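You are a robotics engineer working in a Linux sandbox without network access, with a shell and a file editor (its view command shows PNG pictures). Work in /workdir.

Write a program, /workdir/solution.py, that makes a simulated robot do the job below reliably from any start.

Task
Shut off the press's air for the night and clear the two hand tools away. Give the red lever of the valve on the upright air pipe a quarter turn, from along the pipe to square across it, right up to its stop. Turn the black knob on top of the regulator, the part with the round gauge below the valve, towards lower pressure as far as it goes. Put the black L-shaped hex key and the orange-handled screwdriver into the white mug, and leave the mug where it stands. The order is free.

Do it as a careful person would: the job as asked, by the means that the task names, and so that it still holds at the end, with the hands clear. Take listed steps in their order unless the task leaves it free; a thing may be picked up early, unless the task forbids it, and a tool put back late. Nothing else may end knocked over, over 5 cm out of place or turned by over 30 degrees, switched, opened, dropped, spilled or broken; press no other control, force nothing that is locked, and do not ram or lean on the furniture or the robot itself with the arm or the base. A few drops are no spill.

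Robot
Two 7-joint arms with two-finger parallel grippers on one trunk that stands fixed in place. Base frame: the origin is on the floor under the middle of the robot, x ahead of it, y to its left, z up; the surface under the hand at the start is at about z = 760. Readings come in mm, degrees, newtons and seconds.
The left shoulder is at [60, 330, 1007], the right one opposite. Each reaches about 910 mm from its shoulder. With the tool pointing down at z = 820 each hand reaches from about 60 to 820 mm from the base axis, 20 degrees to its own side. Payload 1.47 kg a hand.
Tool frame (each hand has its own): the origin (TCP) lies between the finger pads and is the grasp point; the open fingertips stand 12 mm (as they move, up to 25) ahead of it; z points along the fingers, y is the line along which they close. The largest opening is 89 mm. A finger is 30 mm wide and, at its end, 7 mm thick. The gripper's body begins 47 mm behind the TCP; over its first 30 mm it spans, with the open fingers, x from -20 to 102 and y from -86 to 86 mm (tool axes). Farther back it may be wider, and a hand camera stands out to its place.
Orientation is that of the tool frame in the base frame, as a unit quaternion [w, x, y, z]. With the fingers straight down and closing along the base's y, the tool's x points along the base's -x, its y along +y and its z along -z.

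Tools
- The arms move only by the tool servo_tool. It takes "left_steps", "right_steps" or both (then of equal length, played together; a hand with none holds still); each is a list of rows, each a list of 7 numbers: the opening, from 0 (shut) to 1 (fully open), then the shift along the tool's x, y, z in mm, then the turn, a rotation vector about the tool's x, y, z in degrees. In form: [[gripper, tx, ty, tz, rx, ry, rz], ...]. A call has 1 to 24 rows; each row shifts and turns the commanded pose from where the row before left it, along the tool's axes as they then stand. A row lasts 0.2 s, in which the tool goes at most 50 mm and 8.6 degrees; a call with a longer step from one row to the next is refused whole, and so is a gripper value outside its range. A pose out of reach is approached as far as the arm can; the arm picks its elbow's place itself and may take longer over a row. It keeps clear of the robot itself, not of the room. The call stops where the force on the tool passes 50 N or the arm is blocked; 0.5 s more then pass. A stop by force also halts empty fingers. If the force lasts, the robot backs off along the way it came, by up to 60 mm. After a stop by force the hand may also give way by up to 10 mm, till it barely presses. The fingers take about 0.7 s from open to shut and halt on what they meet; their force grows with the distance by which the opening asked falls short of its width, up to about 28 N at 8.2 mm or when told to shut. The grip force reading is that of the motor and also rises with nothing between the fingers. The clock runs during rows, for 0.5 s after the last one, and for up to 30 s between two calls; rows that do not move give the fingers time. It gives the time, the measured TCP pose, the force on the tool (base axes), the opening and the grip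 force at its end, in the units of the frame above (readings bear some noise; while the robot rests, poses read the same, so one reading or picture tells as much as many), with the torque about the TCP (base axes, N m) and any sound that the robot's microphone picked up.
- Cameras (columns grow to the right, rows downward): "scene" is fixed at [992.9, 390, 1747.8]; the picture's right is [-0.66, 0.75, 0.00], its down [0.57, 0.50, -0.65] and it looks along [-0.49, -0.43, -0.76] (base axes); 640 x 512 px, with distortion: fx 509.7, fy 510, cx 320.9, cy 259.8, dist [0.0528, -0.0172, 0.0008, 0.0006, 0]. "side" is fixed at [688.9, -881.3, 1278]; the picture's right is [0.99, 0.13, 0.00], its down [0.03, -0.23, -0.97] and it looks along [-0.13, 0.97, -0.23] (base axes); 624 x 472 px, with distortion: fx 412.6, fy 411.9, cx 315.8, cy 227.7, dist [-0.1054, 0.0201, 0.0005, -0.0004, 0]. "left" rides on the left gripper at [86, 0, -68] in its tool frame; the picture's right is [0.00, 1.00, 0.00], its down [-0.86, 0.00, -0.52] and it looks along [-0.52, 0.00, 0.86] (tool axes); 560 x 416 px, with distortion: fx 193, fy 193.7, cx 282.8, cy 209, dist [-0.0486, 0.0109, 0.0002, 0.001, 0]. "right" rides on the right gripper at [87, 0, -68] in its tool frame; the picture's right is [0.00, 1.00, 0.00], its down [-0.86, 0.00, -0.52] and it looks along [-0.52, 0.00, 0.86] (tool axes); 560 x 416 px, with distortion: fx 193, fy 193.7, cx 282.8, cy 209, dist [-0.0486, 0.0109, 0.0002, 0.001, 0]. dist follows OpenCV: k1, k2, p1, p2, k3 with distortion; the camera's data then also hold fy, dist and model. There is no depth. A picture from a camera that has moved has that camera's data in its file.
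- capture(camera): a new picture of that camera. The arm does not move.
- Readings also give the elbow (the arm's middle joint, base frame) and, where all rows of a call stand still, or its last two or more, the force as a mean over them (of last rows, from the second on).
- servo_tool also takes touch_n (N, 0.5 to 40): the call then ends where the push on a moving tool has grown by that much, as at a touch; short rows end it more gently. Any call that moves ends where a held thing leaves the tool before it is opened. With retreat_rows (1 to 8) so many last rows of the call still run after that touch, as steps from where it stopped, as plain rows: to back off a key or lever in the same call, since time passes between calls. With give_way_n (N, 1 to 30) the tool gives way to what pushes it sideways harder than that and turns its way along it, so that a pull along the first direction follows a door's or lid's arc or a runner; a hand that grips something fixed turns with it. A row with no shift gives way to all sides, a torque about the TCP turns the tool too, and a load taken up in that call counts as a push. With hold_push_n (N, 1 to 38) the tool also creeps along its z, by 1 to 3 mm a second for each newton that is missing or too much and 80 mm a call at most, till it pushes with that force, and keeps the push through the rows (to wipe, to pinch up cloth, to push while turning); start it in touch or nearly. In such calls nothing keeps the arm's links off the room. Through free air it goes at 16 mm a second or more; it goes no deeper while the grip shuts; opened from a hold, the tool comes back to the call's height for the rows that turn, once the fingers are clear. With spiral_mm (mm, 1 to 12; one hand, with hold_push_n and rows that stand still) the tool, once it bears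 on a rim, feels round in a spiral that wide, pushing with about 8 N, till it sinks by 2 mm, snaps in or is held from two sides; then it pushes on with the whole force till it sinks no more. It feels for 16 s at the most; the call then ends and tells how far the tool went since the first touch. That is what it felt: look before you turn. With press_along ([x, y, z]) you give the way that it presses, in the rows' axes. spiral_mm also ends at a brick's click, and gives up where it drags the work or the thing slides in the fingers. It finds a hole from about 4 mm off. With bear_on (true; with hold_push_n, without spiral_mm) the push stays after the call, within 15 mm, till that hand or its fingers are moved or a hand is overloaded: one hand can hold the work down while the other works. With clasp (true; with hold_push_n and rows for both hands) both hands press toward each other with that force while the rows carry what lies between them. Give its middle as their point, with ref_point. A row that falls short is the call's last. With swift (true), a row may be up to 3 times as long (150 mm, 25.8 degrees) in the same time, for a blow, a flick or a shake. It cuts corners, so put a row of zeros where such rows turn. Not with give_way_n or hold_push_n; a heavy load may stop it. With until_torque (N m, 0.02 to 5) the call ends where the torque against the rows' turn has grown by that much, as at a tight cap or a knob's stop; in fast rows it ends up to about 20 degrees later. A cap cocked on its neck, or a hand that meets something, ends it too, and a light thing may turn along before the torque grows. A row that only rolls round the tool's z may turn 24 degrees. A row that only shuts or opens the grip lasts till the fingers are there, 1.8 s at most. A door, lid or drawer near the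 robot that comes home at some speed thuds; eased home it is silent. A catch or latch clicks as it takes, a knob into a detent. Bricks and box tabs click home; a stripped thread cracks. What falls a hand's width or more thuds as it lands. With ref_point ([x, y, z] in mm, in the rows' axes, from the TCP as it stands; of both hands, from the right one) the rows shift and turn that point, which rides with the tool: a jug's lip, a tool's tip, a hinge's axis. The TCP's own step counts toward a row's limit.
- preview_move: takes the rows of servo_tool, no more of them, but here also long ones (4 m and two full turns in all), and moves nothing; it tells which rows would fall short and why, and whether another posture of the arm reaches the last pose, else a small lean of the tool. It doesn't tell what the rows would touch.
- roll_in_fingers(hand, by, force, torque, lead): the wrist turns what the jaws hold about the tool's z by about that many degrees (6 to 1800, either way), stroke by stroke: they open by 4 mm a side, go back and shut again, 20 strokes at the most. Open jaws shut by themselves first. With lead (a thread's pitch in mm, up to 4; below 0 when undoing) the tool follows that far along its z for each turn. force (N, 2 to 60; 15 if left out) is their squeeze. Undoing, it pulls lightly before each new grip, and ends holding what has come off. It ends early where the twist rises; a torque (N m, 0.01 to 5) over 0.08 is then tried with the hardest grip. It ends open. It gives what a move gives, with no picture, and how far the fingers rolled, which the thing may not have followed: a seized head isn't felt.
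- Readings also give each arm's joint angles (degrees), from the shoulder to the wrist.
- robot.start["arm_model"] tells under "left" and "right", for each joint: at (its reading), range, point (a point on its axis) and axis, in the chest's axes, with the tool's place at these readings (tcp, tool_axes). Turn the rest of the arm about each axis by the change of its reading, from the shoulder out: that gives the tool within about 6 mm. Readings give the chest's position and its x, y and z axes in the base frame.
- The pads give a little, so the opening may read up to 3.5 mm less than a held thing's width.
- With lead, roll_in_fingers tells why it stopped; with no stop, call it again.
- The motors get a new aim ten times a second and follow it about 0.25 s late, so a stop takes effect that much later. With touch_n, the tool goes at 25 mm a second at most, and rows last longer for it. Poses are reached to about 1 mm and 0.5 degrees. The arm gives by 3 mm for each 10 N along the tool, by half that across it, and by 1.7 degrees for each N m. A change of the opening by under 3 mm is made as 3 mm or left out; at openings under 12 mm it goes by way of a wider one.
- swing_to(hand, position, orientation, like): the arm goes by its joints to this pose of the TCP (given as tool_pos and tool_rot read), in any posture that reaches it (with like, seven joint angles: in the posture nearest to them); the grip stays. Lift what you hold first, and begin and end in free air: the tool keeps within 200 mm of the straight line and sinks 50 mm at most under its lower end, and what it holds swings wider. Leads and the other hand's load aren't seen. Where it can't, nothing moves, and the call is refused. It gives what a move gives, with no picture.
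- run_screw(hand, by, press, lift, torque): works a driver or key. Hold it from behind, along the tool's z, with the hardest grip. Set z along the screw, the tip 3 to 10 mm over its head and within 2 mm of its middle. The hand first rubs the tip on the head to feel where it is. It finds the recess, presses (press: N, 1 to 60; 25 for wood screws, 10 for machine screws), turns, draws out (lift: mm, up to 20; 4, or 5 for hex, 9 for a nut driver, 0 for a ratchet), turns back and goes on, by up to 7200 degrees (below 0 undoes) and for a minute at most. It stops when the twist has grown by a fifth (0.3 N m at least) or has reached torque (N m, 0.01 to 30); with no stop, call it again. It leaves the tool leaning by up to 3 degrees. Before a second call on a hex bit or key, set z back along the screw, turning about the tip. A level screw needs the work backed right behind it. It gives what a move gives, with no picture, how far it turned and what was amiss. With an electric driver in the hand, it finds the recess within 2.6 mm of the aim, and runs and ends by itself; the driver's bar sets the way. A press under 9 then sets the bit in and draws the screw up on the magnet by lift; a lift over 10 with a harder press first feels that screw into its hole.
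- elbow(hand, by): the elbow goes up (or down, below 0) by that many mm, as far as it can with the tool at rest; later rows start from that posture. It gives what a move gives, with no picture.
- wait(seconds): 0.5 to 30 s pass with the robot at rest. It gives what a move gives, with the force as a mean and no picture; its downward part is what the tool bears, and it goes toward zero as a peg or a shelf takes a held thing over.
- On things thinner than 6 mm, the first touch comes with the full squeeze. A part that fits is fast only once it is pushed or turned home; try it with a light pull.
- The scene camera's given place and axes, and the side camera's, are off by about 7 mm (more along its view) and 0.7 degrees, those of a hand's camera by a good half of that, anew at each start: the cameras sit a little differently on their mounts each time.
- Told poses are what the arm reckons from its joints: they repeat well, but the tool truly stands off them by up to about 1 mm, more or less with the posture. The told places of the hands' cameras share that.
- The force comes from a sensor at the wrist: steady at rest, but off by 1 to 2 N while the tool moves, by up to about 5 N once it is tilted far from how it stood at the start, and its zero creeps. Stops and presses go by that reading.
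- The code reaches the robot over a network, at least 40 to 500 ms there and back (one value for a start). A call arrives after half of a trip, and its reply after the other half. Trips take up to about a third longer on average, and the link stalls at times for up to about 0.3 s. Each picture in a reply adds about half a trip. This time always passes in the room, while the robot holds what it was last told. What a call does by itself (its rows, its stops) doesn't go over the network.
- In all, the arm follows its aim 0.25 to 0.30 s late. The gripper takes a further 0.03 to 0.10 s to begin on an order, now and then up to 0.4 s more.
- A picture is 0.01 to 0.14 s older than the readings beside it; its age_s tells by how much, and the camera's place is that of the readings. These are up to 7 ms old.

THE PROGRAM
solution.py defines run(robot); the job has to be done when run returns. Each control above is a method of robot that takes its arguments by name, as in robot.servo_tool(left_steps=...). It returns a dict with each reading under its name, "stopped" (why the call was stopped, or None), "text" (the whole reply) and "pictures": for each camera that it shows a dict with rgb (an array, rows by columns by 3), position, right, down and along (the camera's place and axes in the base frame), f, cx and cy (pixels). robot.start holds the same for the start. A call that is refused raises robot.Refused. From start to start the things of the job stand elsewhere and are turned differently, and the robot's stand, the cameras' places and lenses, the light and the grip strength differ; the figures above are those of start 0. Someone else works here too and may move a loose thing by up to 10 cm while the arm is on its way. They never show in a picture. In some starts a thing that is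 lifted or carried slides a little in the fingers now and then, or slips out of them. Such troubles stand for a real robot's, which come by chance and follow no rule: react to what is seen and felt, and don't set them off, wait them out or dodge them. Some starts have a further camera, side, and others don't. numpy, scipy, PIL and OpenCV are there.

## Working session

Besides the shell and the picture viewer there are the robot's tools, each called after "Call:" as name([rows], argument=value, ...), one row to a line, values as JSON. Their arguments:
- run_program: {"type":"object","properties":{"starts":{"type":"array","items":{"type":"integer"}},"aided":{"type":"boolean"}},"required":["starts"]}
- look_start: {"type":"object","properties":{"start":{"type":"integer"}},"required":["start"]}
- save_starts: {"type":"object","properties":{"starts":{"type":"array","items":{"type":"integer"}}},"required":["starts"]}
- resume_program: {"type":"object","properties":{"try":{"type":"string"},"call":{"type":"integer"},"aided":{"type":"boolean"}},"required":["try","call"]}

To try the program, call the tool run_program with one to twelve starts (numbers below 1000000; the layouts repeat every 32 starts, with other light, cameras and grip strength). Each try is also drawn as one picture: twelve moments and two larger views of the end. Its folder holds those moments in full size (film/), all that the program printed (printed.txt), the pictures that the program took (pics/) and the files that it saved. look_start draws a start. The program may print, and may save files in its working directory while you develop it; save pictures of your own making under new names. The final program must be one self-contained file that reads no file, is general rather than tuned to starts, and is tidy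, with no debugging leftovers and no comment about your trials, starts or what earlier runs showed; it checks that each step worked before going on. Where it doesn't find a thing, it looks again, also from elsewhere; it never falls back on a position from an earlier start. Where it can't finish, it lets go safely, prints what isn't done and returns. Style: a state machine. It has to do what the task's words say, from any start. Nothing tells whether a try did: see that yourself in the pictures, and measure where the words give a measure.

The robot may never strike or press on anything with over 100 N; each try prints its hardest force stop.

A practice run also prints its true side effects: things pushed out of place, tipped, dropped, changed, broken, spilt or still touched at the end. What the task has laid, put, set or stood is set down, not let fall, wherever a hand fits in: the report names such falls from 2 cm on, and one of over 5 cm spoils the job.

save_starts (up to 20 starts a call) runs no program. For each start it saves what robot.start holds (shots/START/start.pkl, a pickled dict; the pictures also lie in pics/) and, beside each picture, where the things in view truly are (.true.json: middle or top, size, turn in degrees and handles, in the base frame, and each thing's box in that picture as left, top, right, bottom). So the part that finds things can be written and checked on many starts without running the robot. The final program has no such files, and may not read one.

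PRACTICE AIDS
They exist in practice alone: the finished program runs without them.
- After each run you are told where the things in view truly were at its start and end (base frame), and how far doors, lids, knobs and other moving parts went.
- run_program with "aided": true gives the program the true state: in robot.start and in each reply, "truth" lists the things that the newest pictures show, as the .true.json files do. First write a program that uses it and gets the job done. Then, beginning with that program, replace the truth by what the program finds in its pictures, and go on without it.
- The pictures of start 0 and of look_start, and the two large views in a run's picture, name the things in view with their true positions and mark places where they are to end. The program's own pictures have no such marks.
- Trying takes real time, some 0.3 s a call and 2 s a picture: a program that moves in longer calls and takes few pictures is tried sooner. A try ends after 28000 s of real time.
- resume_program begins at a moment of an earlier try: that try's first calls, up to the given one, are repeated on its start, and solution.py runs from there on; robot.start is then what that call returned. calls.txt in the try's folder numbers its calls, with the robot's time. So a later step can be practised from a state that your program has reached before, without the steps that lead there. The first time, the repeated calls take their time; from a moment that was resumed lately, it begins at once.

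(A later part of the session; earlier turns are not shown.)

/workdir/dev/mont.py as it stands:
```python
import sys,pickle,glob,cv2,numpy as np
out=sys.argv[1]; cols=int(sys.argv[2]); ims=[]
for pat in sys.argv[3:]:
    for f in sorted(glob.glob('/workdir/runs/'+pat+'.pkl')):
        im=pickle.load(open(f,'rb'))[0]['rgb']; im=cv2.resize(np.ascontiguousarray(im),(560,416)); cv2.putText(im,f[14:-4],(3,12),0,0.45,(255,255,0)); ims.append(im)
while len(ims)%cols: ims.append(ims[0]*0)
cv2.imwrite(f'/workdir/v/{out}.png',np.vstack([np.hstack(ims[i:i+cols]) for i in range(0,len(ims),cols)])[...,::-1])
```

Call:
run_program(starts=[100,101,106], aided=true)

```text
start 100: the program ran to its end; ended at 323 s after 173 calls; force stops 0; side effects: none; picture: runs/021_start100/film.png
truly, at the start (base frame, mm): red air valve middle [821.0, 50.0, 1179.0], turned to 0.0 degrees (shut 90.0, open 0.0); pressure knob middle [850.0, -45.0, 971.0], turned to 200.0 degrees (shut 0.0, open 320.0); hex key middle [543.0, -243.0, 762.0], turned -93.0 degrees; mug middle [324.0, -34.0, 807.0], turned 96.0 degrees; cross screwdriver middle [365.0, -251.0, 775.0], turned 54.0 degrees
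truly, at the end (base frame, mm): red air valve middle [821.0, 104.0, 1125.0], turned to 90.0 degrees (shut 90.0, open 0.0); pressure knob middle [850.0, -45.0, 971.0], turned to 0.0 degrees (shut 0.0, open 320.0); hex key middle [312.0, -36.0, 813.0], turned -23.0 degrees; mug middle [324.0, -34.0, 807.0], turned 96.0 degrees; cross screwdriver middle [309.0, -37.0, 865.0], turned 148.0 degrees
truly, parts that move: red air valve turns from 90 (shut) to 0 (open) degrees: 0 at the start, 0 to 90 on the way, 90 at the end; pressure knob turns from 0 (shut) to 320 (open) degrees: 200 at the start, -0 to 200 on the way, 0 at the end; gauge needle turns from 0 (shut) to 270 (open) degrees: 135 at the start, 1.1 to 135 on the way, 1.1 at the end

start 101: the program ran to its end; ended at 312 s after 178 calls; force stops 0; side effects: none; picture: runs/021_start101/film.png
truly, at the start (base frame, mm): red air valve middle [821.0, 50.0, 1179.0], turned to 0.0 degrees (shut 90.0, open 0.0); pressure knob middle [850.0, -45.0, 971.0], turned to 200.0 degrees (shut 0.0, open 320.0); hex key middle [630.0, -200.0, 762.0], turned 53.0 degrees; mug middle [353.0, -268.0, 807.0], turned -142.0 degrees; cross screwdriver middle [543.0, -183.0, 775.0], turned -94.0 degrees
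truly, at the end (base frame, mm): red air valve middle [821.0, 104.0, 1125.0], turned to 90.0 degrees (shut 90.0, open 0.0); pressure knob middle [850.0, -45.0, 971.0], turned to -0.0 degrees (shut 0.0, open 320.0); hex key middle [367.0, -273.0, 814.0], turned 100.0 degrees; mug middle [353.0, -268.0, 807.0], turned -142.0 degrees; cross screwdriver middle [371.0, -276.0, 866.0], turned -75.0 degrees
truly, parts that move: red air valve turns from 90 (shut) to 0 (open) degrees: 0 at the start, 0 to 90 on the way, 90 at the end; pressure knob turns from 0 (shut) to 320 (open) degrees: 200 at the start, -0 to 200 on the way, -0 at the end; gauge needle turns from 0 (shut) to 270 (open) degrees: 135 at the start, 1.1 to 135 on the way, 1.1 at the end

start 106: the program ran to its end; ended at 281 s after 158 calls; force stops 0; side effects: none; picture: runs/021_start106/film.png
truly, at the start (base frame, mm): red air valve middle [757.0, 474.0, 1179.0], turned to 0.0 degrees (shut 90.0, open 0.0); pressure knob middle [845.0, 428.0, 971.0], turned to 200.0 degrees (shut 0.0, open 320.0); hex key middle [647.0, 149.0, 762.0], turned 115.0 degrees; mug middle [316.0, 147.0, 807.0], turned -103.0 degrees; cross screwdriver middle [470.0, 186.0, 775.0], turned -53.0 degrees
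truly, at the end (base frame, mm): red air valve middle [719.0, 513.0, 1125.0], turned to 90.0 degrees (shut 90.0, open 0.0); pressure knob middle [845.0, 428.0, 971.0], turned to -0.0 degrees (shut 0.0, open 320.0); hex key middle [302.0, 159.0, 815.0], turned 61.0 degrees; mug middle [316.0, 147.0, 807.0], turned -101.0 degrees; cross screwdriver middle [314.0, 142.0, 864.0], turned -123.0 degrees
truly, parts that move: red air valve turns from 90 (shut) to 0 (open) degrees: 0 at the start, 0 to 90 on the way, 90 at the end; pressure knob turns from 0 (shut) to 320 (open) degrees: 200 at the start, -0 to 200.1 on the way, -0 at the end; gauge needle turns from 0 (shut) to 270 (open) degrees: 135 at the start, 1.1 to 135 on the way, 1.1 at the end
```

```bash
cd /workdir; cut -c1-170 runs/021_start100/printed.txt
```

```text
        true hex key [543.0, -243.0, 762.0] -93.0 0
        true mug [324.0, -34.0, 807.0] 96.0 0
        true cross screwdriver [365.0, -251.0, 775.0] 54.0 0
#0 t=0 cpu=0 LOCATE 
   picture 01 right
   camera_offset [[-3.02, -2.52, -4.29]]
   find_fitting [[944.01, 44.98, 0.0, 20.3, 0.0, 0.0], 0.41999998688697815]
   picture 02 right
   camera_offset [[-3.16, -2.49, -4.26]]
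   find_fitting [[848.35, 49.69, 0.0, 2.17, 0.0, 0.0], 0.8299999833106995]
   picture 03 right
   camera_offset [[-3.12, -2.55, -4.29]]
   find_fitting [[853.17, 48.77, 0.0, -0.92, 0.0, 0.0], 0.8600000143051147]
   fitting [ 8.529e+02  4.880e+01 -6.000e-01 -0.000e+00] err [ 2.9 -1.2 -0.6  0. ]
#18 t=32 cpu=2 SURVEY 
   picture 04 left
   camera_offset [[0.59, -1.34, -1.3]]
   fitting [ 8.513e+02  4.870e+01  4.000e-01 -0.000e+00] err [ 1.3 -1.3  0.4  0. ]
   find mug 0.69 [325. -53.   0.]
   noted mug [325.  -53.4  96.   -0. ] err [-1. -1.  0.  0.]
   picture 05 left
   camera_offset [[0.39, -1.32, -1.29]]
   find mug 0.92 [326. -53.   0.]
   noted mug [326.  -53.4  96.   -0. ] err [ 0.1 -1.   0.   0. ]
   orange_in_mug [0.0]
   streak_in_mug [188, 0.07000000029802322]
   find screwdriver 0.39 [ 363. -255.  233.]
   picture 06 right
   camera_offset [[-3.25, -2.6, -4.25]]
   fitting [ 8.52e+02  4.91e+01  3.00e-01 -0.00e+00] err [ 2.  -0.9  0.3  0. ]
   find screwdriver 0.23 [867.  80. 223.]
   picture 07 right
   fitting [ 8.529e+02  4.930e+01  2.000e-01 -0.000e+00] err [ 2.9 -0.7  0.2  0. ]
   find screwdriver 0.29 [ 778. -371.  140.]
   picture 08 left
   camera_offset [[0.37, -1.36, -1.26]]
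   fitting [ 8.528e+02  4.920e+01  3.000e-01 -0.000e+00] err [ 2.8 -0.8  0.3  0. ]
   find screwdriver 0.84 [ 366. -254.  234.]
   noted screwdriver [ 365.6 -254.1 -126.2   -4.2] err [ 0.6 -3.1 -0.2 -8.4]
   find hex key 0.80 [ 528. -246.  267.]
   find hex key 0.77 [ 528. -242.  267.]
   find hex key 0.78 [ 528. -243.  267.]
   find hex key 0.80 [ 529. -245.  268.]
   noted hex key [ 529.2 -244.4  -92.6   -0. ] err [ 1.5 -2.2  0.4  0. ]
#39 t=69 cpu=8 CHOOSE 
#39 t=69 cpu=9 APPROACH knob turn_knob None right n4 cost 5.1
   picture 09 right
   fitting [ 8.508e+02  4.940e+01  4.000e-01 -0.000e+00] err [ 0.8 -0.6  0.4  0. ]
   find_pointer [None, 0.0]
#46 t=85 cpu=9 TURN_KNOB knob turn_knob None right n4 cost 4.3
     #71 t=139 r n13 [840.1, -46.1, 980.5] F [0.6, -2.1, -1.4] w 32.5 stopped in row 7 (right hand): the torque grew by the amount asked; the com 
     #77 t=147 r n13 [841.3, -43.3, 980.3] F [0.3, 0.7, -1.7] w 33.1 stopped in row 2 (right hand): the torque grew by the amount asked; the com 
   picture 10 right
   fitting [ 8.508e+02  4.940e+01  4.000e-01 -0.000e+00] err [ 0.8 -0.6  0.4  0. ]
   find_pointer [129.22, 0.7699999809265137]
#83 t=153 cpu=10 CHOOSE 
#83 t=153 cpu=10 APPROACH valve push_lever None left n10 cost 3.0
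   picture 11 left
   camera_offset [[0.72, -1.34, -1.37]]
   fitting [ 8.508e+02  4.940e+01  4.000e-01 -0.000e+00] err [ 0.8 -0.6  0.4  0. ]
   find_pointer [-0.33, 0.9900000095367432]
#92 t=168 cpu=11 PUSH_LEVER valve push_lever None left n10 cost 2.2
     #93 t=171 l n1 [718.9, 20.9, 1214.6] F [0.1, -0.4, 0.3] w 0.0  
     #94 t=173 l n3 [783.2, 21.7, 1214.7] F [0.1, -0.2, 0.3] w 0.0  
     #95 t=174 l n1 [808.8, 22.5, 1214.8] F [-0.1, 0.0, 0.5] w 0.0  
     #96 t=176 l n2 [807.0, 27.4, 1216.2] F [4.1, -11.1, 1.4] w 0.0  
     #97 t=177 l n1 [806.9, 30.6, 1216.6] F [6.2, -18.1, 3.0] w 0.0  
     #98 t=178 l n1 [806.5, 37.6, 1216.8] F [0.2, -17.4, 2.5] w 0.0  
     #99 t=178 l n1 [806.9, 44.7, 1217.6] F [-6.8, -17.3, 3.6] w 0.0  
     #100 t=180 l n3 [807.4, 64.1, 1216.0] F [-11.3, -16.5, 7.8] w 0.0  
     #101 t=181 l n3 [808.8, 85.2, 1209.9] F [-9.8, -14.2, 11.9] w 0.0  
     #102 t=182 l n3 [809.0, 104.3, 1199.0] F [-10.0, -10.1, 15.5] w 0.0  
     #103 t=184 l n3 [809.2, 119.2, 1185.3] F [-8.5, -6.8, 16.5] w 0.0  
     #104 t=185 l n3 [809.3, 130.7, 1168.5] F [-5.3, -4.8, 17.5] w 0.0  
     #105 t=186 l n3 [809.2, 138.2, 1150.4] F [-4.4, -0.3, 18.3] w 0.0  
     #106 t=188 l n2 [809.3, 139.6, 1147.8] F [-1.2, 0.4, 24.5] w 0.0  
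     #107 t=189 l n1 [809.0, 140.1, 1147.8] F [6.6, -0.1, 33.3] w 0.0  
     #108 t=190 l n5 [718.8, 140.0, 1150.1] F [0.0, -0.3, 0.2] w 0.0  
     #109 t=192 l n1 [718.7, 140.1, 1150.2] F [0.3, -0.3, 0.5] w 88.7  
   picture 12 left
   find_pointer [89.72, 0.9900000095367432]
#110 t=192 cpu=11 CHOOSE 
#110 t=192 cpu=14 APPROACH hex key slide hex key right n9 cost 1.9
   picture 13 right
   find screwdriver 0.64 [ 362. -251.  235.]
   noted screwdriver [ 362.4 -251.2 -125.4   -4.2] err [-2.6 -0.2  0.6 -8.4]
   find hex key 0.97 [ 528. -242.  267.]
   noted hex key [ 528.  -242.2  -92.8   -0. ] err [0.3 0.  0.2 0. ]
#118 t=208 cpu=15 SLIDE hex key slide hex key right n9 cost 1.4
     #119 t=211 r n1 [528.2, -265.5, 854.5] F [0.5, -0.1, -0.5] w 24.1  
     #120 t=212 r n2 [527.2, -262.7, 820.9] F [0.2, 0.4, -0.2] w 24.1  
     #121 t=214 r n1 [526.7, -263.3, 788.8] F [0.4, 0.0, -0.2] w 24.1  
     #122 t=215 r n3 [526.8, -263.1, 785.5] F [0.5, -0.4, 0.5] w 24.1 stopped in row 3 (right hand): the force on the tool changed by as much as  
     #123 t=216 r n2 [527.1, -263.2, 785.4] F [-3.2, -1.9, 9.7] w 24.4  
     #124 t=218 r n1 [528.0, -262.7, 785.1] F [-1.4, -0.1, 9.1] w 6.4  
     #125 t=223 r n24 [457.6, -272.5, 797.6] F [0.8, -0.2, -0.3] w 6.4  
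        true hex key [453.0, -244.0, 781.0] -50.0 15
     #126 t=226 r n7 [418.7, -226.6, 790.8] F [0.6, 0.2, 0.2] w 6.4  
        true hex key [415.0, -199.0, 772.0] -50.0 10
     #127 t=227 r n1 [419.4, -226.8, 790.6] F [0.9, -0.1, 0.5] w 12.8  
     #128 t=228 r n2 [426.8, -236.4, 859.4] F [0.6, -0.2, -0.3] w 12.8  
     #129 t=229 r n1 [427.1, -236.0, 859.6] F [0.6, 0.0, -0.1] w 88.7  
   picture 14 right
   find screwdriver 0.87 [ 365. -252.  234.]
   noted screwdriver [ 365.1 -252.2 -126.2   -4.2] err [ 0.1 -1.2 -0.2 -8.4]
   find hex key 0.94 [ 403. -209.  310.]
   noted hex key [ 403.3 -208.7  -50.3   11.1] err [ 1.   0.1 -0.3  0.1]
#130 t=229 cpu=16 CHOOSE 
#130 t=229 cpu=18 APPROACH hex key stow hex key right n6 cost 3.5
   picture 15 right
   find screwdriver 0.26 [ 365. -254.  234.]
   find hex key 0.80 [ 403. -209.  310.]
   noted hex key [ 403.4 -208.9  -50.2   11. ] err [ 1.2 -0.  -0.2  0.1]
#132 t=234 cpu=19 STOW hex key stow hex key right n6 cost 3.2
     #133 t=237 r n1 [364.6, -192.9, 869.5] F [1.1, -0.8, 0.4] w 19.7  
     #134 t=238 r n3 [372.1, -187.6, 825.9] F [1.0, -0.4, 0.3] w 19.7  
     #135 t=240 r n1 [377.8, -182.6, 790.8] F [1.1, -0.8, 0.1] w 19.7  
     #136 t=241 r n1 [377.6, -182.6, 790.7] F [1.0, -0.5, 0.2] w 5.5  
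     #137 t=243 r n6 [377.4, -181.7, 911.3] F [1.1, -0.1, -0.2] w 5.5  
        true hex key [415.0, -197.0, 892.0] -48.0 10
     #138 t=247 r n14 [313.7, -52.7, 967.8] F [0.9, 0.3, -1.4] w 5.5  
        true hex key [319.0, -36.0, 927.0] -31.0 77
     #139 t=251 r n3 [313.4, -53.3, 871.0] F [0.9, 0.3, -2.0] w 5.5  
        true hex key [318.0, -37.0, 830.0] -31.0 77
     #140 t=252 r n1 [313.7, -53.3, 871.2] F [1.9, 0.4, -1.4] w 12.8  
        true hex key [312.0, -35.0, 813.0] -29.0 75
     #141 t=254 r n5 [349.2, -82.7, 942.5] F [0.7, 0.4, -1.5] w 12.8  
   picture 16 left
   find mug 0.93 [326. -53.   0.]
   noted mug [325.8 -53.1  96.   -0. ] err [-0.2 -0.7  0.   0. ]
   orange_in_mug [0.0]
   streak_in_mug [164, 0.5]
#148 t=267 cpu=19 CHOOSE 
#148 t=267 cpu=25 APPROACH screwdriver stow screwdriver right n6 cost 6.0
   picture 17 right
   find screwdriver 0.78 [ 366. -252.  234.]
   noted screwdriver [ 365.7 -251.7 -126.    -4.2] err [ 0.7 -0.7 -0.  -8.4]
#156 t=286 cpu=26 STOW screwdriver stow screwdriver right n6 cost 5.3
     #157 t=289 r n1 [363.4, -254.7, 866.7] F [0.5, -0.6, -0.1] w 43.5  
     #158 t=290 r n3 [363.1, -253.6, 822.5] F [0.4, -0.3, -0.3] w 43.5  
     #159 t=292 r n1 [364.0, -254.5, 786.2] F [0.6, -0.3, -0.2] w 43.5  
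     #160 t=293 r n1 [364.0, -254.3, 786.3] F [0.2, 0.0, -0.2] w 27.3  
     #161 t=295 r n6 [364.0, -254.5, 907.4] F [0.7, -0.2, -0.9] w 27.3  
        true cross screwdriver [365.0, -251.0, 896.0] 54.0 1
     #162 t=301 r n24 [307.5, -54.0, 971.9] F [0.3, 0.8, -2.9] w 27.3  
        true cross screwdriver [297.0, -50.0, 973.0] 146.0 76
     #163 t=302 r n1 [305.7, -46.2, 974.1] F [0.3, 0.6, -3.1] w 27.3  
        true cross screwdriver [295.0, -43.0, 975.0] 160.0 78
     #164 t=307 r n3 [331.2, -55.4, 870.7] F [0.1, 0.8, -3.1] w 27.3  
        true cross screwdriver [320.0, -52.0, 872.0] 162.0 78
     #165 t=308 r n1 [331.2, -55.5, 870.5] F [0.1, 1.0, -2.4] w 42.0  
        true cross screwdriver [309.0, -37.0, 865.0] 148.0 71
     #166 t=310 r n5 [409.7, -84.0, 886.1] F [-0.2, 0.9, -2.0] w 42.0  
   picture 18 left
   find mug 0.83 [326. -53.   0.]
   noted mug [325.7 -53.5  96.   -0. ] err [-0.2 -1.1  0.   0. ]
   orange_in_mug [0.17]
#171 t=317 cpu=26 CHOOSE 
#171 t=317 cpu=26 FINISH 
Done.
                                                                                                                                                                          
```

```bash
cd /workdir; for s in 101 106; do grep -v '^     #' runs/021_start$s/printed.txt | cut -c1-150; done
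```

```text
        true hex key [630.0, -200.0, 762.0] 53.0 0
        true mug [353.0, -268.0, 807.0] -142.0 0
        true cross screwdriver [543.0, -183.0, 775.0] -94.0 0
#0 t=0 cpu=0 LOCATE 
   picture 01 right
   camera_offset [[1.98, 3.07, -2.62]]
   find_fitting [[1051.69, 42.92, 0.0, 49.12, 0.0, 0.0], 0.3199999928474426]
   picture 02 right
   camera_offset [[1.85, 3.05, -2.66]]
   find_fitting [[848.2, 47.19, 0.0, 0.09, 0.0, 0.0], 0.8100000023841858]
   picture 03 right
   camera_offset [[1.86, 3.01, -2.56]]
   find_fitting [[850.53, 48.5, 0.0, -1.37, 0.0, 0.0], 0.8399999737739563]
   fitting [851.7  48.4  -2.   -0. ] err [ 1.7 -1.6 -2.   0. ]
#17 t=22 cpu=2 SURVEY 
   picture 04 left
   camera_offset [[-7.5, -0.1, 1.01]]
   fitting [ 8.492e+02  4.870e+01 -3.000e-01 -0.000e+00] err [-0.8 -1.3 -0.3  0. ]
   find mug 0.61 [ 368. -258.    0.]
   picture 05 left
   camera_offset [[-7.52, -0.2, 0.95]]
   fitting [ 8.497e+02  4.870e+01 -3.000e-01 -0.000e+00] err [-0.3 -1.3 -0.3  0. ]
   find mug 0.25 [ 369. -257.    0.]
   picture 06 left
   camera_offset [[-7.54, -0.19, 0.85]]
   fitting [ 8.501e+02  4.860e+01 -3.000e-01 -0.000e+00] err [ 0.1 -1.4 -0.3  0. ]
   find mug 0.19 [ 848. -120.    0.]
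   picture 07 left
   camera_offset [[-7.51, -0.19, 0.85]]
   fitting [ 8.505e+02  4.860e+01 -3.000e-01 -0.000e+00] err [ 0.5 -1.4 -0.3  0. ]
   find mug 0.91 [ 369. -258.    0.]
   noted mug [ 369.2 -257.9 -144.    -0. ] err [ 1.6 -1.3 -2.   0. ]
   picture 08 left
   find mug 0.95 [ 369. -258.    0.]
   noted mug [ 368.7 -257.5 -141.    -0. ] err [ 1.1 -0.9  1.   0. ]
   orange_in_mug [0.0]
   streak_in_mug [138, 0.05000000074505806]
   find screwdriver 0.82 [ 546. -183.   86.]
   find screwdriver 0.70 [ 544. -182.   85.]
   find screwdriver 0.26 [ 662. -349.   11.]
   find screwdriver 0.91 [ 548. -182.   86.]
   noted screwdriver [ 547.8 -182.1   86.5   -4.2] err [ 4.8  0.9  0.5 -8.4]
   find hex key 0.90 [ 646. -210.   53.]
   find hex key 0.88 [ 645. -209.   53.]
   find hex key 0.88 [ 644. -211.   53.]
   find hex key 0.91 [ 649. -210.   53.]
   noted hex key [ 648.6 -209.6   53.    -0. ] err [ 6.4 -0.4 -0.   0. ]
#33 t=49 cpu=9 CHOOSE 
#33 t=49 cpu=9 APPROACH knob turn_knob None right n4 cost 5.0
   picture 09 right
   camera_offset [[1.86, 3.13, -2.54]]
   fitting [ 8.502e+02  4.900e+01 -2.000e-01 -0.000e+00] err [ 0.2 -1.  -0.2  0. ]
   find_pointer [None, 0.0]
#40 t=66 cpu=10 TURN_KNOB knob turn_knob None right n4 cost 4.3
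   picture 10 right
   fitting [ 8.502e+02  4.900e+01 -2.000e-01 -0.000e+00] err [ 0.2 -1.  -0.2  0. ]
   find_pointer [131.56, 0.8899999856948853]
#76 t=125 cpu=10 CHOOSE 
#76 t=125 cpu=11 APPROACH valve push_lever None left n10 cost 3.3
   picture 11 left
   fitting [ 8.502e+02  4.900e+01 -2.000e-01 -0.000e+00] err [ 0.2 -1.  -0.2  0. ]
   find_pointer [0.28, 1.0]
#89 t=146 cpu=11 PUSH_LEVER valve push_lever None left n10 cost 2.2
   picture 12 left
   find_pointer [89.34, 0.9900000095367432]
#108 t=168 cpu=11 CHOOSE 
#108 t=168 cpu=14 APPROACH hex key slide hex key right n9 cost 2.2
   picture 13 right
   find screwdriver 0.66 [ 540. -182.   83.]
   noted screwdriver [ 540.  -182.2   83.5   -4.2] err [-3.   0.8 -2.5 -8.4]
   find hex key 0.83 [ 642. -210.   53.]
   noted hex key [ 641.5 -210.3   53.1   -0. ] err [-0.7 -1.1  0.1  0. ]
#115 t=182 cpu=14 SLIDE hex key slide hex key right n9 cost 1.8
        true hex key [596.0, -219.0, 781.0] 8.0 15
        true hex key [566.0, -225.0, 769.0] 12.0 10
Setback in 'slide': the hex key slipped out of the fingers.
#123 t=200 cpu=14 RECOVER 
#125 t=204 cpu=14 SURVEY 
   picture 14 left
   find mug 0.95 [ 369. -257.    0.]
   noted mug [ 368.9 -257.4 -141.    -0. ] err [ 1.4 -0.8  1.   0. ]
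   orange_in_mug [0.0]
   streak_in_mug [146, 0.05000000074505806]
   picture 15 right
   find screwdriver 0.75 [ 542. -183.   84.]
   noted screwdriver [ 542.3 -183.4   84.    -4.2] err [-0.7 -0.4 -1.  -8.4]
   find hex key 0.89 [ 567. -237.   15.]
   noted hex key [ 568.1 -237.6   15.7    6.9] err [-1.2 -0.9 -0.3  0.3]
#138 t=224 cpu=15 CHOOSE 
#138 t=224 cpu=16 APPROACH hex key stow hex key right n6 cost 3.0
   picture 16 right
   find screwdriver 0.75 [ 543. -184.   84.]
   noted screwdriver [ 542.7 -183.9   83.9   -4.2] err [-0.3 -0.9 -1.1 -8.4]
   find hex key 0.89 [ 569. -238.   16.]
   noted hex key [ 568.6 -238.4   15.8    6.7] err [-0.6 -1.7 -0.2  0. ]
#141 t=229 cpu=18 STOW hex key stow hex key right n6 cost 2.5
        true hex key [565.0, -224.0, 888.0] 16.0 8
        true cross screwdriver [538.0, -179.0, 775.0] -94.0 22
        true hex key [364.0, -272.0, 924.0] 99.0 76
        true hex key [364.0, -272.0, 827.0] 99.0 76
        true hex key [367.0, -273.0, 814.0] 100.0 82
   picture 17 left
   find mug 0.94 [ 369. -258.    0.]
   noted mug [ 368.7 -257.6 -141.    -0. ] err [ 1.2 -0.9  1.   0. ]
   orange_in_mug [0.0]
   streak_in_mug [298, 0.7699999809265137]
#155 t=259 cpu=18 CHOOSE 
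#155 t=259 cpu=24 APPROACH screwdriver stow screwdriver right n6 cost 5.4
   picture 18 right
   find screwdriver 0.62 [ 540. -179.   87.]
   noted screwdriver [ 540.3 -179.4   86.9   -4.2] err [ 2.3 -0.4  0.9 -8.4]
#161 t=277 cpu=25 STOW screwdriver stow screwdriver right n6 cost 5.0
        true cross screwdriver [539.0, -179.0, 895.0] -94.0 22
        true cross screwdriver [370.0, -288.0, 975.0] -85.0 80
        true cross screwdriver [365.0, -263.0, 878.0] -85.0 80
        true cross screwdriver [371.0, -276.0, 866.0] -75.0 72
   picture 19 left
   find mug 0.89 [ 369. -258.    0.]
   noted mug [ 369.  -257.6 -141.    -0. ] err [ 1.4 -1.   1.   0. ]
   orange_in_mug [0.15]
#176 t=307 cpu=26 CHOOSE 
#176 t=307 cpu=26 FINISH 
Done.
                                                                                                                                                      
        true hex key [647.0, 149.0, 762.0] 115.0 0
        true mug [316.0, 147.0, 807.0] -103.0 0
        true cross screwdriver [470.0, 186.0, 775.0] -53.0 0
#0 t=0 cpu=0 LOCATE 
   picture 01 left
   camera_offset [[5.19, 2.73, -6.17]]
   find_fitting [[860.23, 596.17, 0.0, -14.51, 0.0, 0.0], 0.3199999928474426]
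   picture 02 left
   camera_offset [[5.07, 2.72, -5.8]]
   find_fitting [[767.44, 487.57, 0.0, 43.53, 0.0, 0.0], 0.8100000023841858]
   picture 03 left
   camera_offset [[5.1, 2.81, -5.8]]
   find_fitting [[775.59, 493.87, 0.0, 45.05, 0.0, 0.0], 0.8500000238418579]
   fitting [775.6 494.   45.   -0. ] err [-1.9 -0.5  0.   0. ]
#13 t=17 cpu=2 SURVEY 
   picture 04 left
   camera_offset [[5.22, 2.86, -5.86]]
   fitting [775.8 494.1  44.9  -0. ] err [-1.7 -0.4 -0.1  0. ]
   find mug 0.27 [315. 165.   0.]
   picture 05 left
   fitting [776.5 495.8  44.9  -0. ] err [-1.   1.3 -0.1  0. ]
   find mug 0.20 [429. 293.   0.]
   picture 06 left
   fitting [776.3 496.1  45.   -0. ] err [-1.2  1.6 -0.   0. ]
   find mug 0.24 [910. 461.   0.]
   picture 07 right
   camera_offset [[1.6, 3.71, -2.44]]
   fitting [776.1 496.   45.1  -0. ] err [-1.4  1.5  0.1  0. ]
   find mug 0.39 [321. 165.   0.]
   picture 08 right
   camera_offset [[1.4, 3.65, -2.39]]
   fitting [775.9 495.8  45.3  -0. ] err [-1.6  1.2  0.3  0. ]
   find mug 0.77 [320. 163.   0.]
   noted mug [ 320.   163.3 -102.    -0. ] err [-0.1 -1.7  1.   0. ]
   picture 09 right
   camera_offset [[1.37, 3.74, -2.34]]
   find mug 0.87 [320. 163.   0.]
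   noted mug [ 320.2  162.9 -102.    -0. ] err [ 0.  -2.2  1.   0. ]
   orange_in_mug [0.0]
   streak_in_mug [188, 0.07000000029802322]
   find screwdriver 0.71 [466. 186. 127.]
   find screwdriver 0.25 [724. 450.  45.]
   find screwdriver 0.66 [466. 186. 127.]
   find screwdriver 0.72 [471. 184. 126.]
   find screwdriver 0.77 [470. 184. 127.]
   noted screwdriver [470.1 184.1 127.1  -4.2] err [ 0.1 -1.9  0.1 -8.4]
   find hex key 0.64 [657. 156. 115.]
   find hex key 0.59 [657. 156. 116.]
   find hex key 0.28 [962. 499. 208.]
   find hex key 0.69 [662. 152. 115.]
   find hex key 0.74 [662. 151. 115.]
   noted hex key [661.9 150.9 114.7  -0. ] err [ 1.  -4.6 -0.3  0. ]
#31 t=44 cpu=9 CHOOSE 
#31 t=44 cpu=10 APPROACH knob turn_knob None left n4 cost 5.4
   picture 10 left
   fitting [775.9 495.8  45.3  -0. ] err [-1.6  1.2  0.3  0. ]
   find_pointer [-101.93, 0.10999999940395355]
#37 t=59 cpu=10 TURN_KNOB knob turn_knob None left n4 cost 4.6
   picture 11 left
   fitting [775.9 495.8  45.3  -0. ] err [-1.6  1.2  0.3  0. ]
   find_pointer [130.53, 0.7200000286102295]
#75 t=128 cpu=10 CHOOSE 
#75 t=128 cpu=10 APPROACH valve push_lever None left n10 cost 3.0
   picture 12 left
   fitting [775.9 495.8  45.3  -0. ] err [-1.6  1.2  0.3  0. ]
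   find_pointer [-0.15, 0.9900000095367432]
#80 t=134 cpu=11 PUSH_LEVER valve push_lever None left n10 cost 2.2
   picture 13 left
   find_pointer [89.77, 0.9900000095367432]
#97 t=154 cpu=11 CHOOSE 
#97 t=154 cpu=13 APPROACH hex key slide hex key left n9 cost 2.7
   picture 14 left
   find screwdriver 0.14 [487. 158. 305.]
   find hex key 0.74 [661. 157. 115.]
   noted hex key [660.8 157.3 115.3  -0. ] err [-0.1  1.9  0.3  0. ]
#102 t=163 cpu=14 SLIDE hex key slide hex key left n9 cost 1.9
        true hex key [540.0, 192.0, 765.0] 55.0 7
        true hex key [501.0, 150.0, 774.0] 52.0 12
   picture 15 left
   find screwdriver 0.79 [471. 186. 127.]
   noted screwdriver [471.1 186.  127.1  -4.2] err [ 1.1  0.   0.1 -8.4]
   find hex key 0.86 [514. 140.  52.]
   noted hex key [513.9 140.3  51.7  10.3] err [1.  0.9 0.7 0.6]
#114 t=186 cpu=15 CHOOSE 
#114 t=186 cpu=17 APPROACH hex key stow hex key left n6 cost 3.1
   picture 16 left
   find screwdriver 0.62 [470. 186. 127.]
   noted screwdriver [470.2 186.3 127.2  -4.2] err [ 0.2  0.3  0.2 -8.4]
   find hex key 0.66 [511. 140.  49.]
   noted hex key [513.8 140.3  51.9  10.9] err [0.9 0.9 0.9 1.2]
#116 t=190 cpu=19 STOW hex key stow hex key left n6 cost 3.0
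        true hex key [500.0, 149.0, 891.0] 54.0 10
        true hex key [300.0, 165.0, 927.0] 28.0 76
        true hex key [301.0, 164.0, 829.0] 28.0 76
        true hex key [299.0, 160.0, 815.0] 36.0 83
   picture 17 right
   camera_offset [[1.36, 3.72, -2.24]]
   find mug 0.90 [320. 163.   0.]
   noted mug [ 319.5  162.7 -102.    -0. ] err [-0.  -2.5 -1.   0. ]
   orange_in_mug [0.0]
   streak_in_mug [222, 0.33000001311302185]
#132 t=223 cpu=19 CHOOSE 
#132 t=223 cpu=28 APPROACH screwdriver stow screwdriver left n6 cost 5.9
   picture 18 left
   find screwdriver 0.74 [470. 188. 127.]
   noted screwdriver [469.6 187.6 126.9  -4.2] err [-0.4  1.6 -0.1 -8.4]
#140 t=245 cpu=29 STOW screwdriver stow screwdriver left n6 cost 6.0
        true cross screwdriver [471.0, 186.0, 896.0] -53.0 5
        true cross screwdriver [304.0, 133.0, 976.0] -120.0 78
        true cross screwdriver [319.0, 157.0, 873.0] -120.0 78
        true cross screwdriver [314.0, 142.0, 864.0] -123.0 67
   picture 19 right
   find mug 0.79 [320. 163.   0.]
   noted mug [ 319.5  162.7 -102.    -0. ] err [-0.  -2.5 -1.   0. ]
   orange_in_mug [0.17]
#156 t=277 cpu=29 CHOOSE 
#156 t=277 cpu=29 FINISH 
Done.
                                                                                                                                                      
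```

```bash
cd /workdir; python dev/mont.py m 3 '021_start100/0[1-6]*' '021_start101/0[1-3]*'; grep -n "SLIDE" -A 16 runs/021_start101/printed.txt | cut -c1-170
```

```text
93:#115 t=182 cpu=14 SLIDE hex key slide hex key right n9 cost 1.8
94-     #116 t=186 r n1 [661.2, -192.9, 854.9] F [0.0, 0.1, 0.2] w 23.6  
95-     #117 t=188 r n2 [653.9, -193.6, 821.0] F [-0.2, 0.1, 0.2] w 23.6  
96-     #118 t=189 r n1 [654.8, -193.4, 789.4] F [0.0, 0.0, 0.2] w 23.6  
97-     #119 t=191 r n3 [655.0, -193.3, 785.3] F [0.0, 0.1, 0.6] w 23.9 stopped in row 3 (right hand): the force on the tool changed by as much as  
98-     #120 t=192 r n2 [655.3, -193.5, 785.2] F [-3.5, -0.6, 7.0] w 23.9  
99-     #121 t=193 r n1 [656.0, -193.1, 785.2] F [-1.2, -0.1, 6.9] w 6.5  
100-     #122 t=199 r n24 [623.8, -230.0, 797.9] F [-0.2, 0.1, -0.3] w 6.5  
101-        true hex key [596.0, -219.0, 781.0] 8.0 15
102-     #123 t=200 r n7 [566.6, -238.8, 796.4] F [0.6, 0.3, 2.7] w 0.0 stopped in row 6 (right hand): the held thing left the tool; the commanded  
103-        true hex key [566.0, -225.0, 769.0] 12.0 10
104-Setback in 'slide': the hex key slipped out of the fingers.
105-#123 t=200 cpu=14 RECOVER 
106-     #124 t=202 r n1 [566.4, -238.7, 796.3] F [0.0, 0.2, 0.0] w 23.9  
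107-     #125 t=204 r n4 [583.1, -236.7, 873.4] F [0.0, 0.3, 0.2] w 23.9  
108-#125 t=204 cpu=14 SURVEY 
109-   picture 14 left
```

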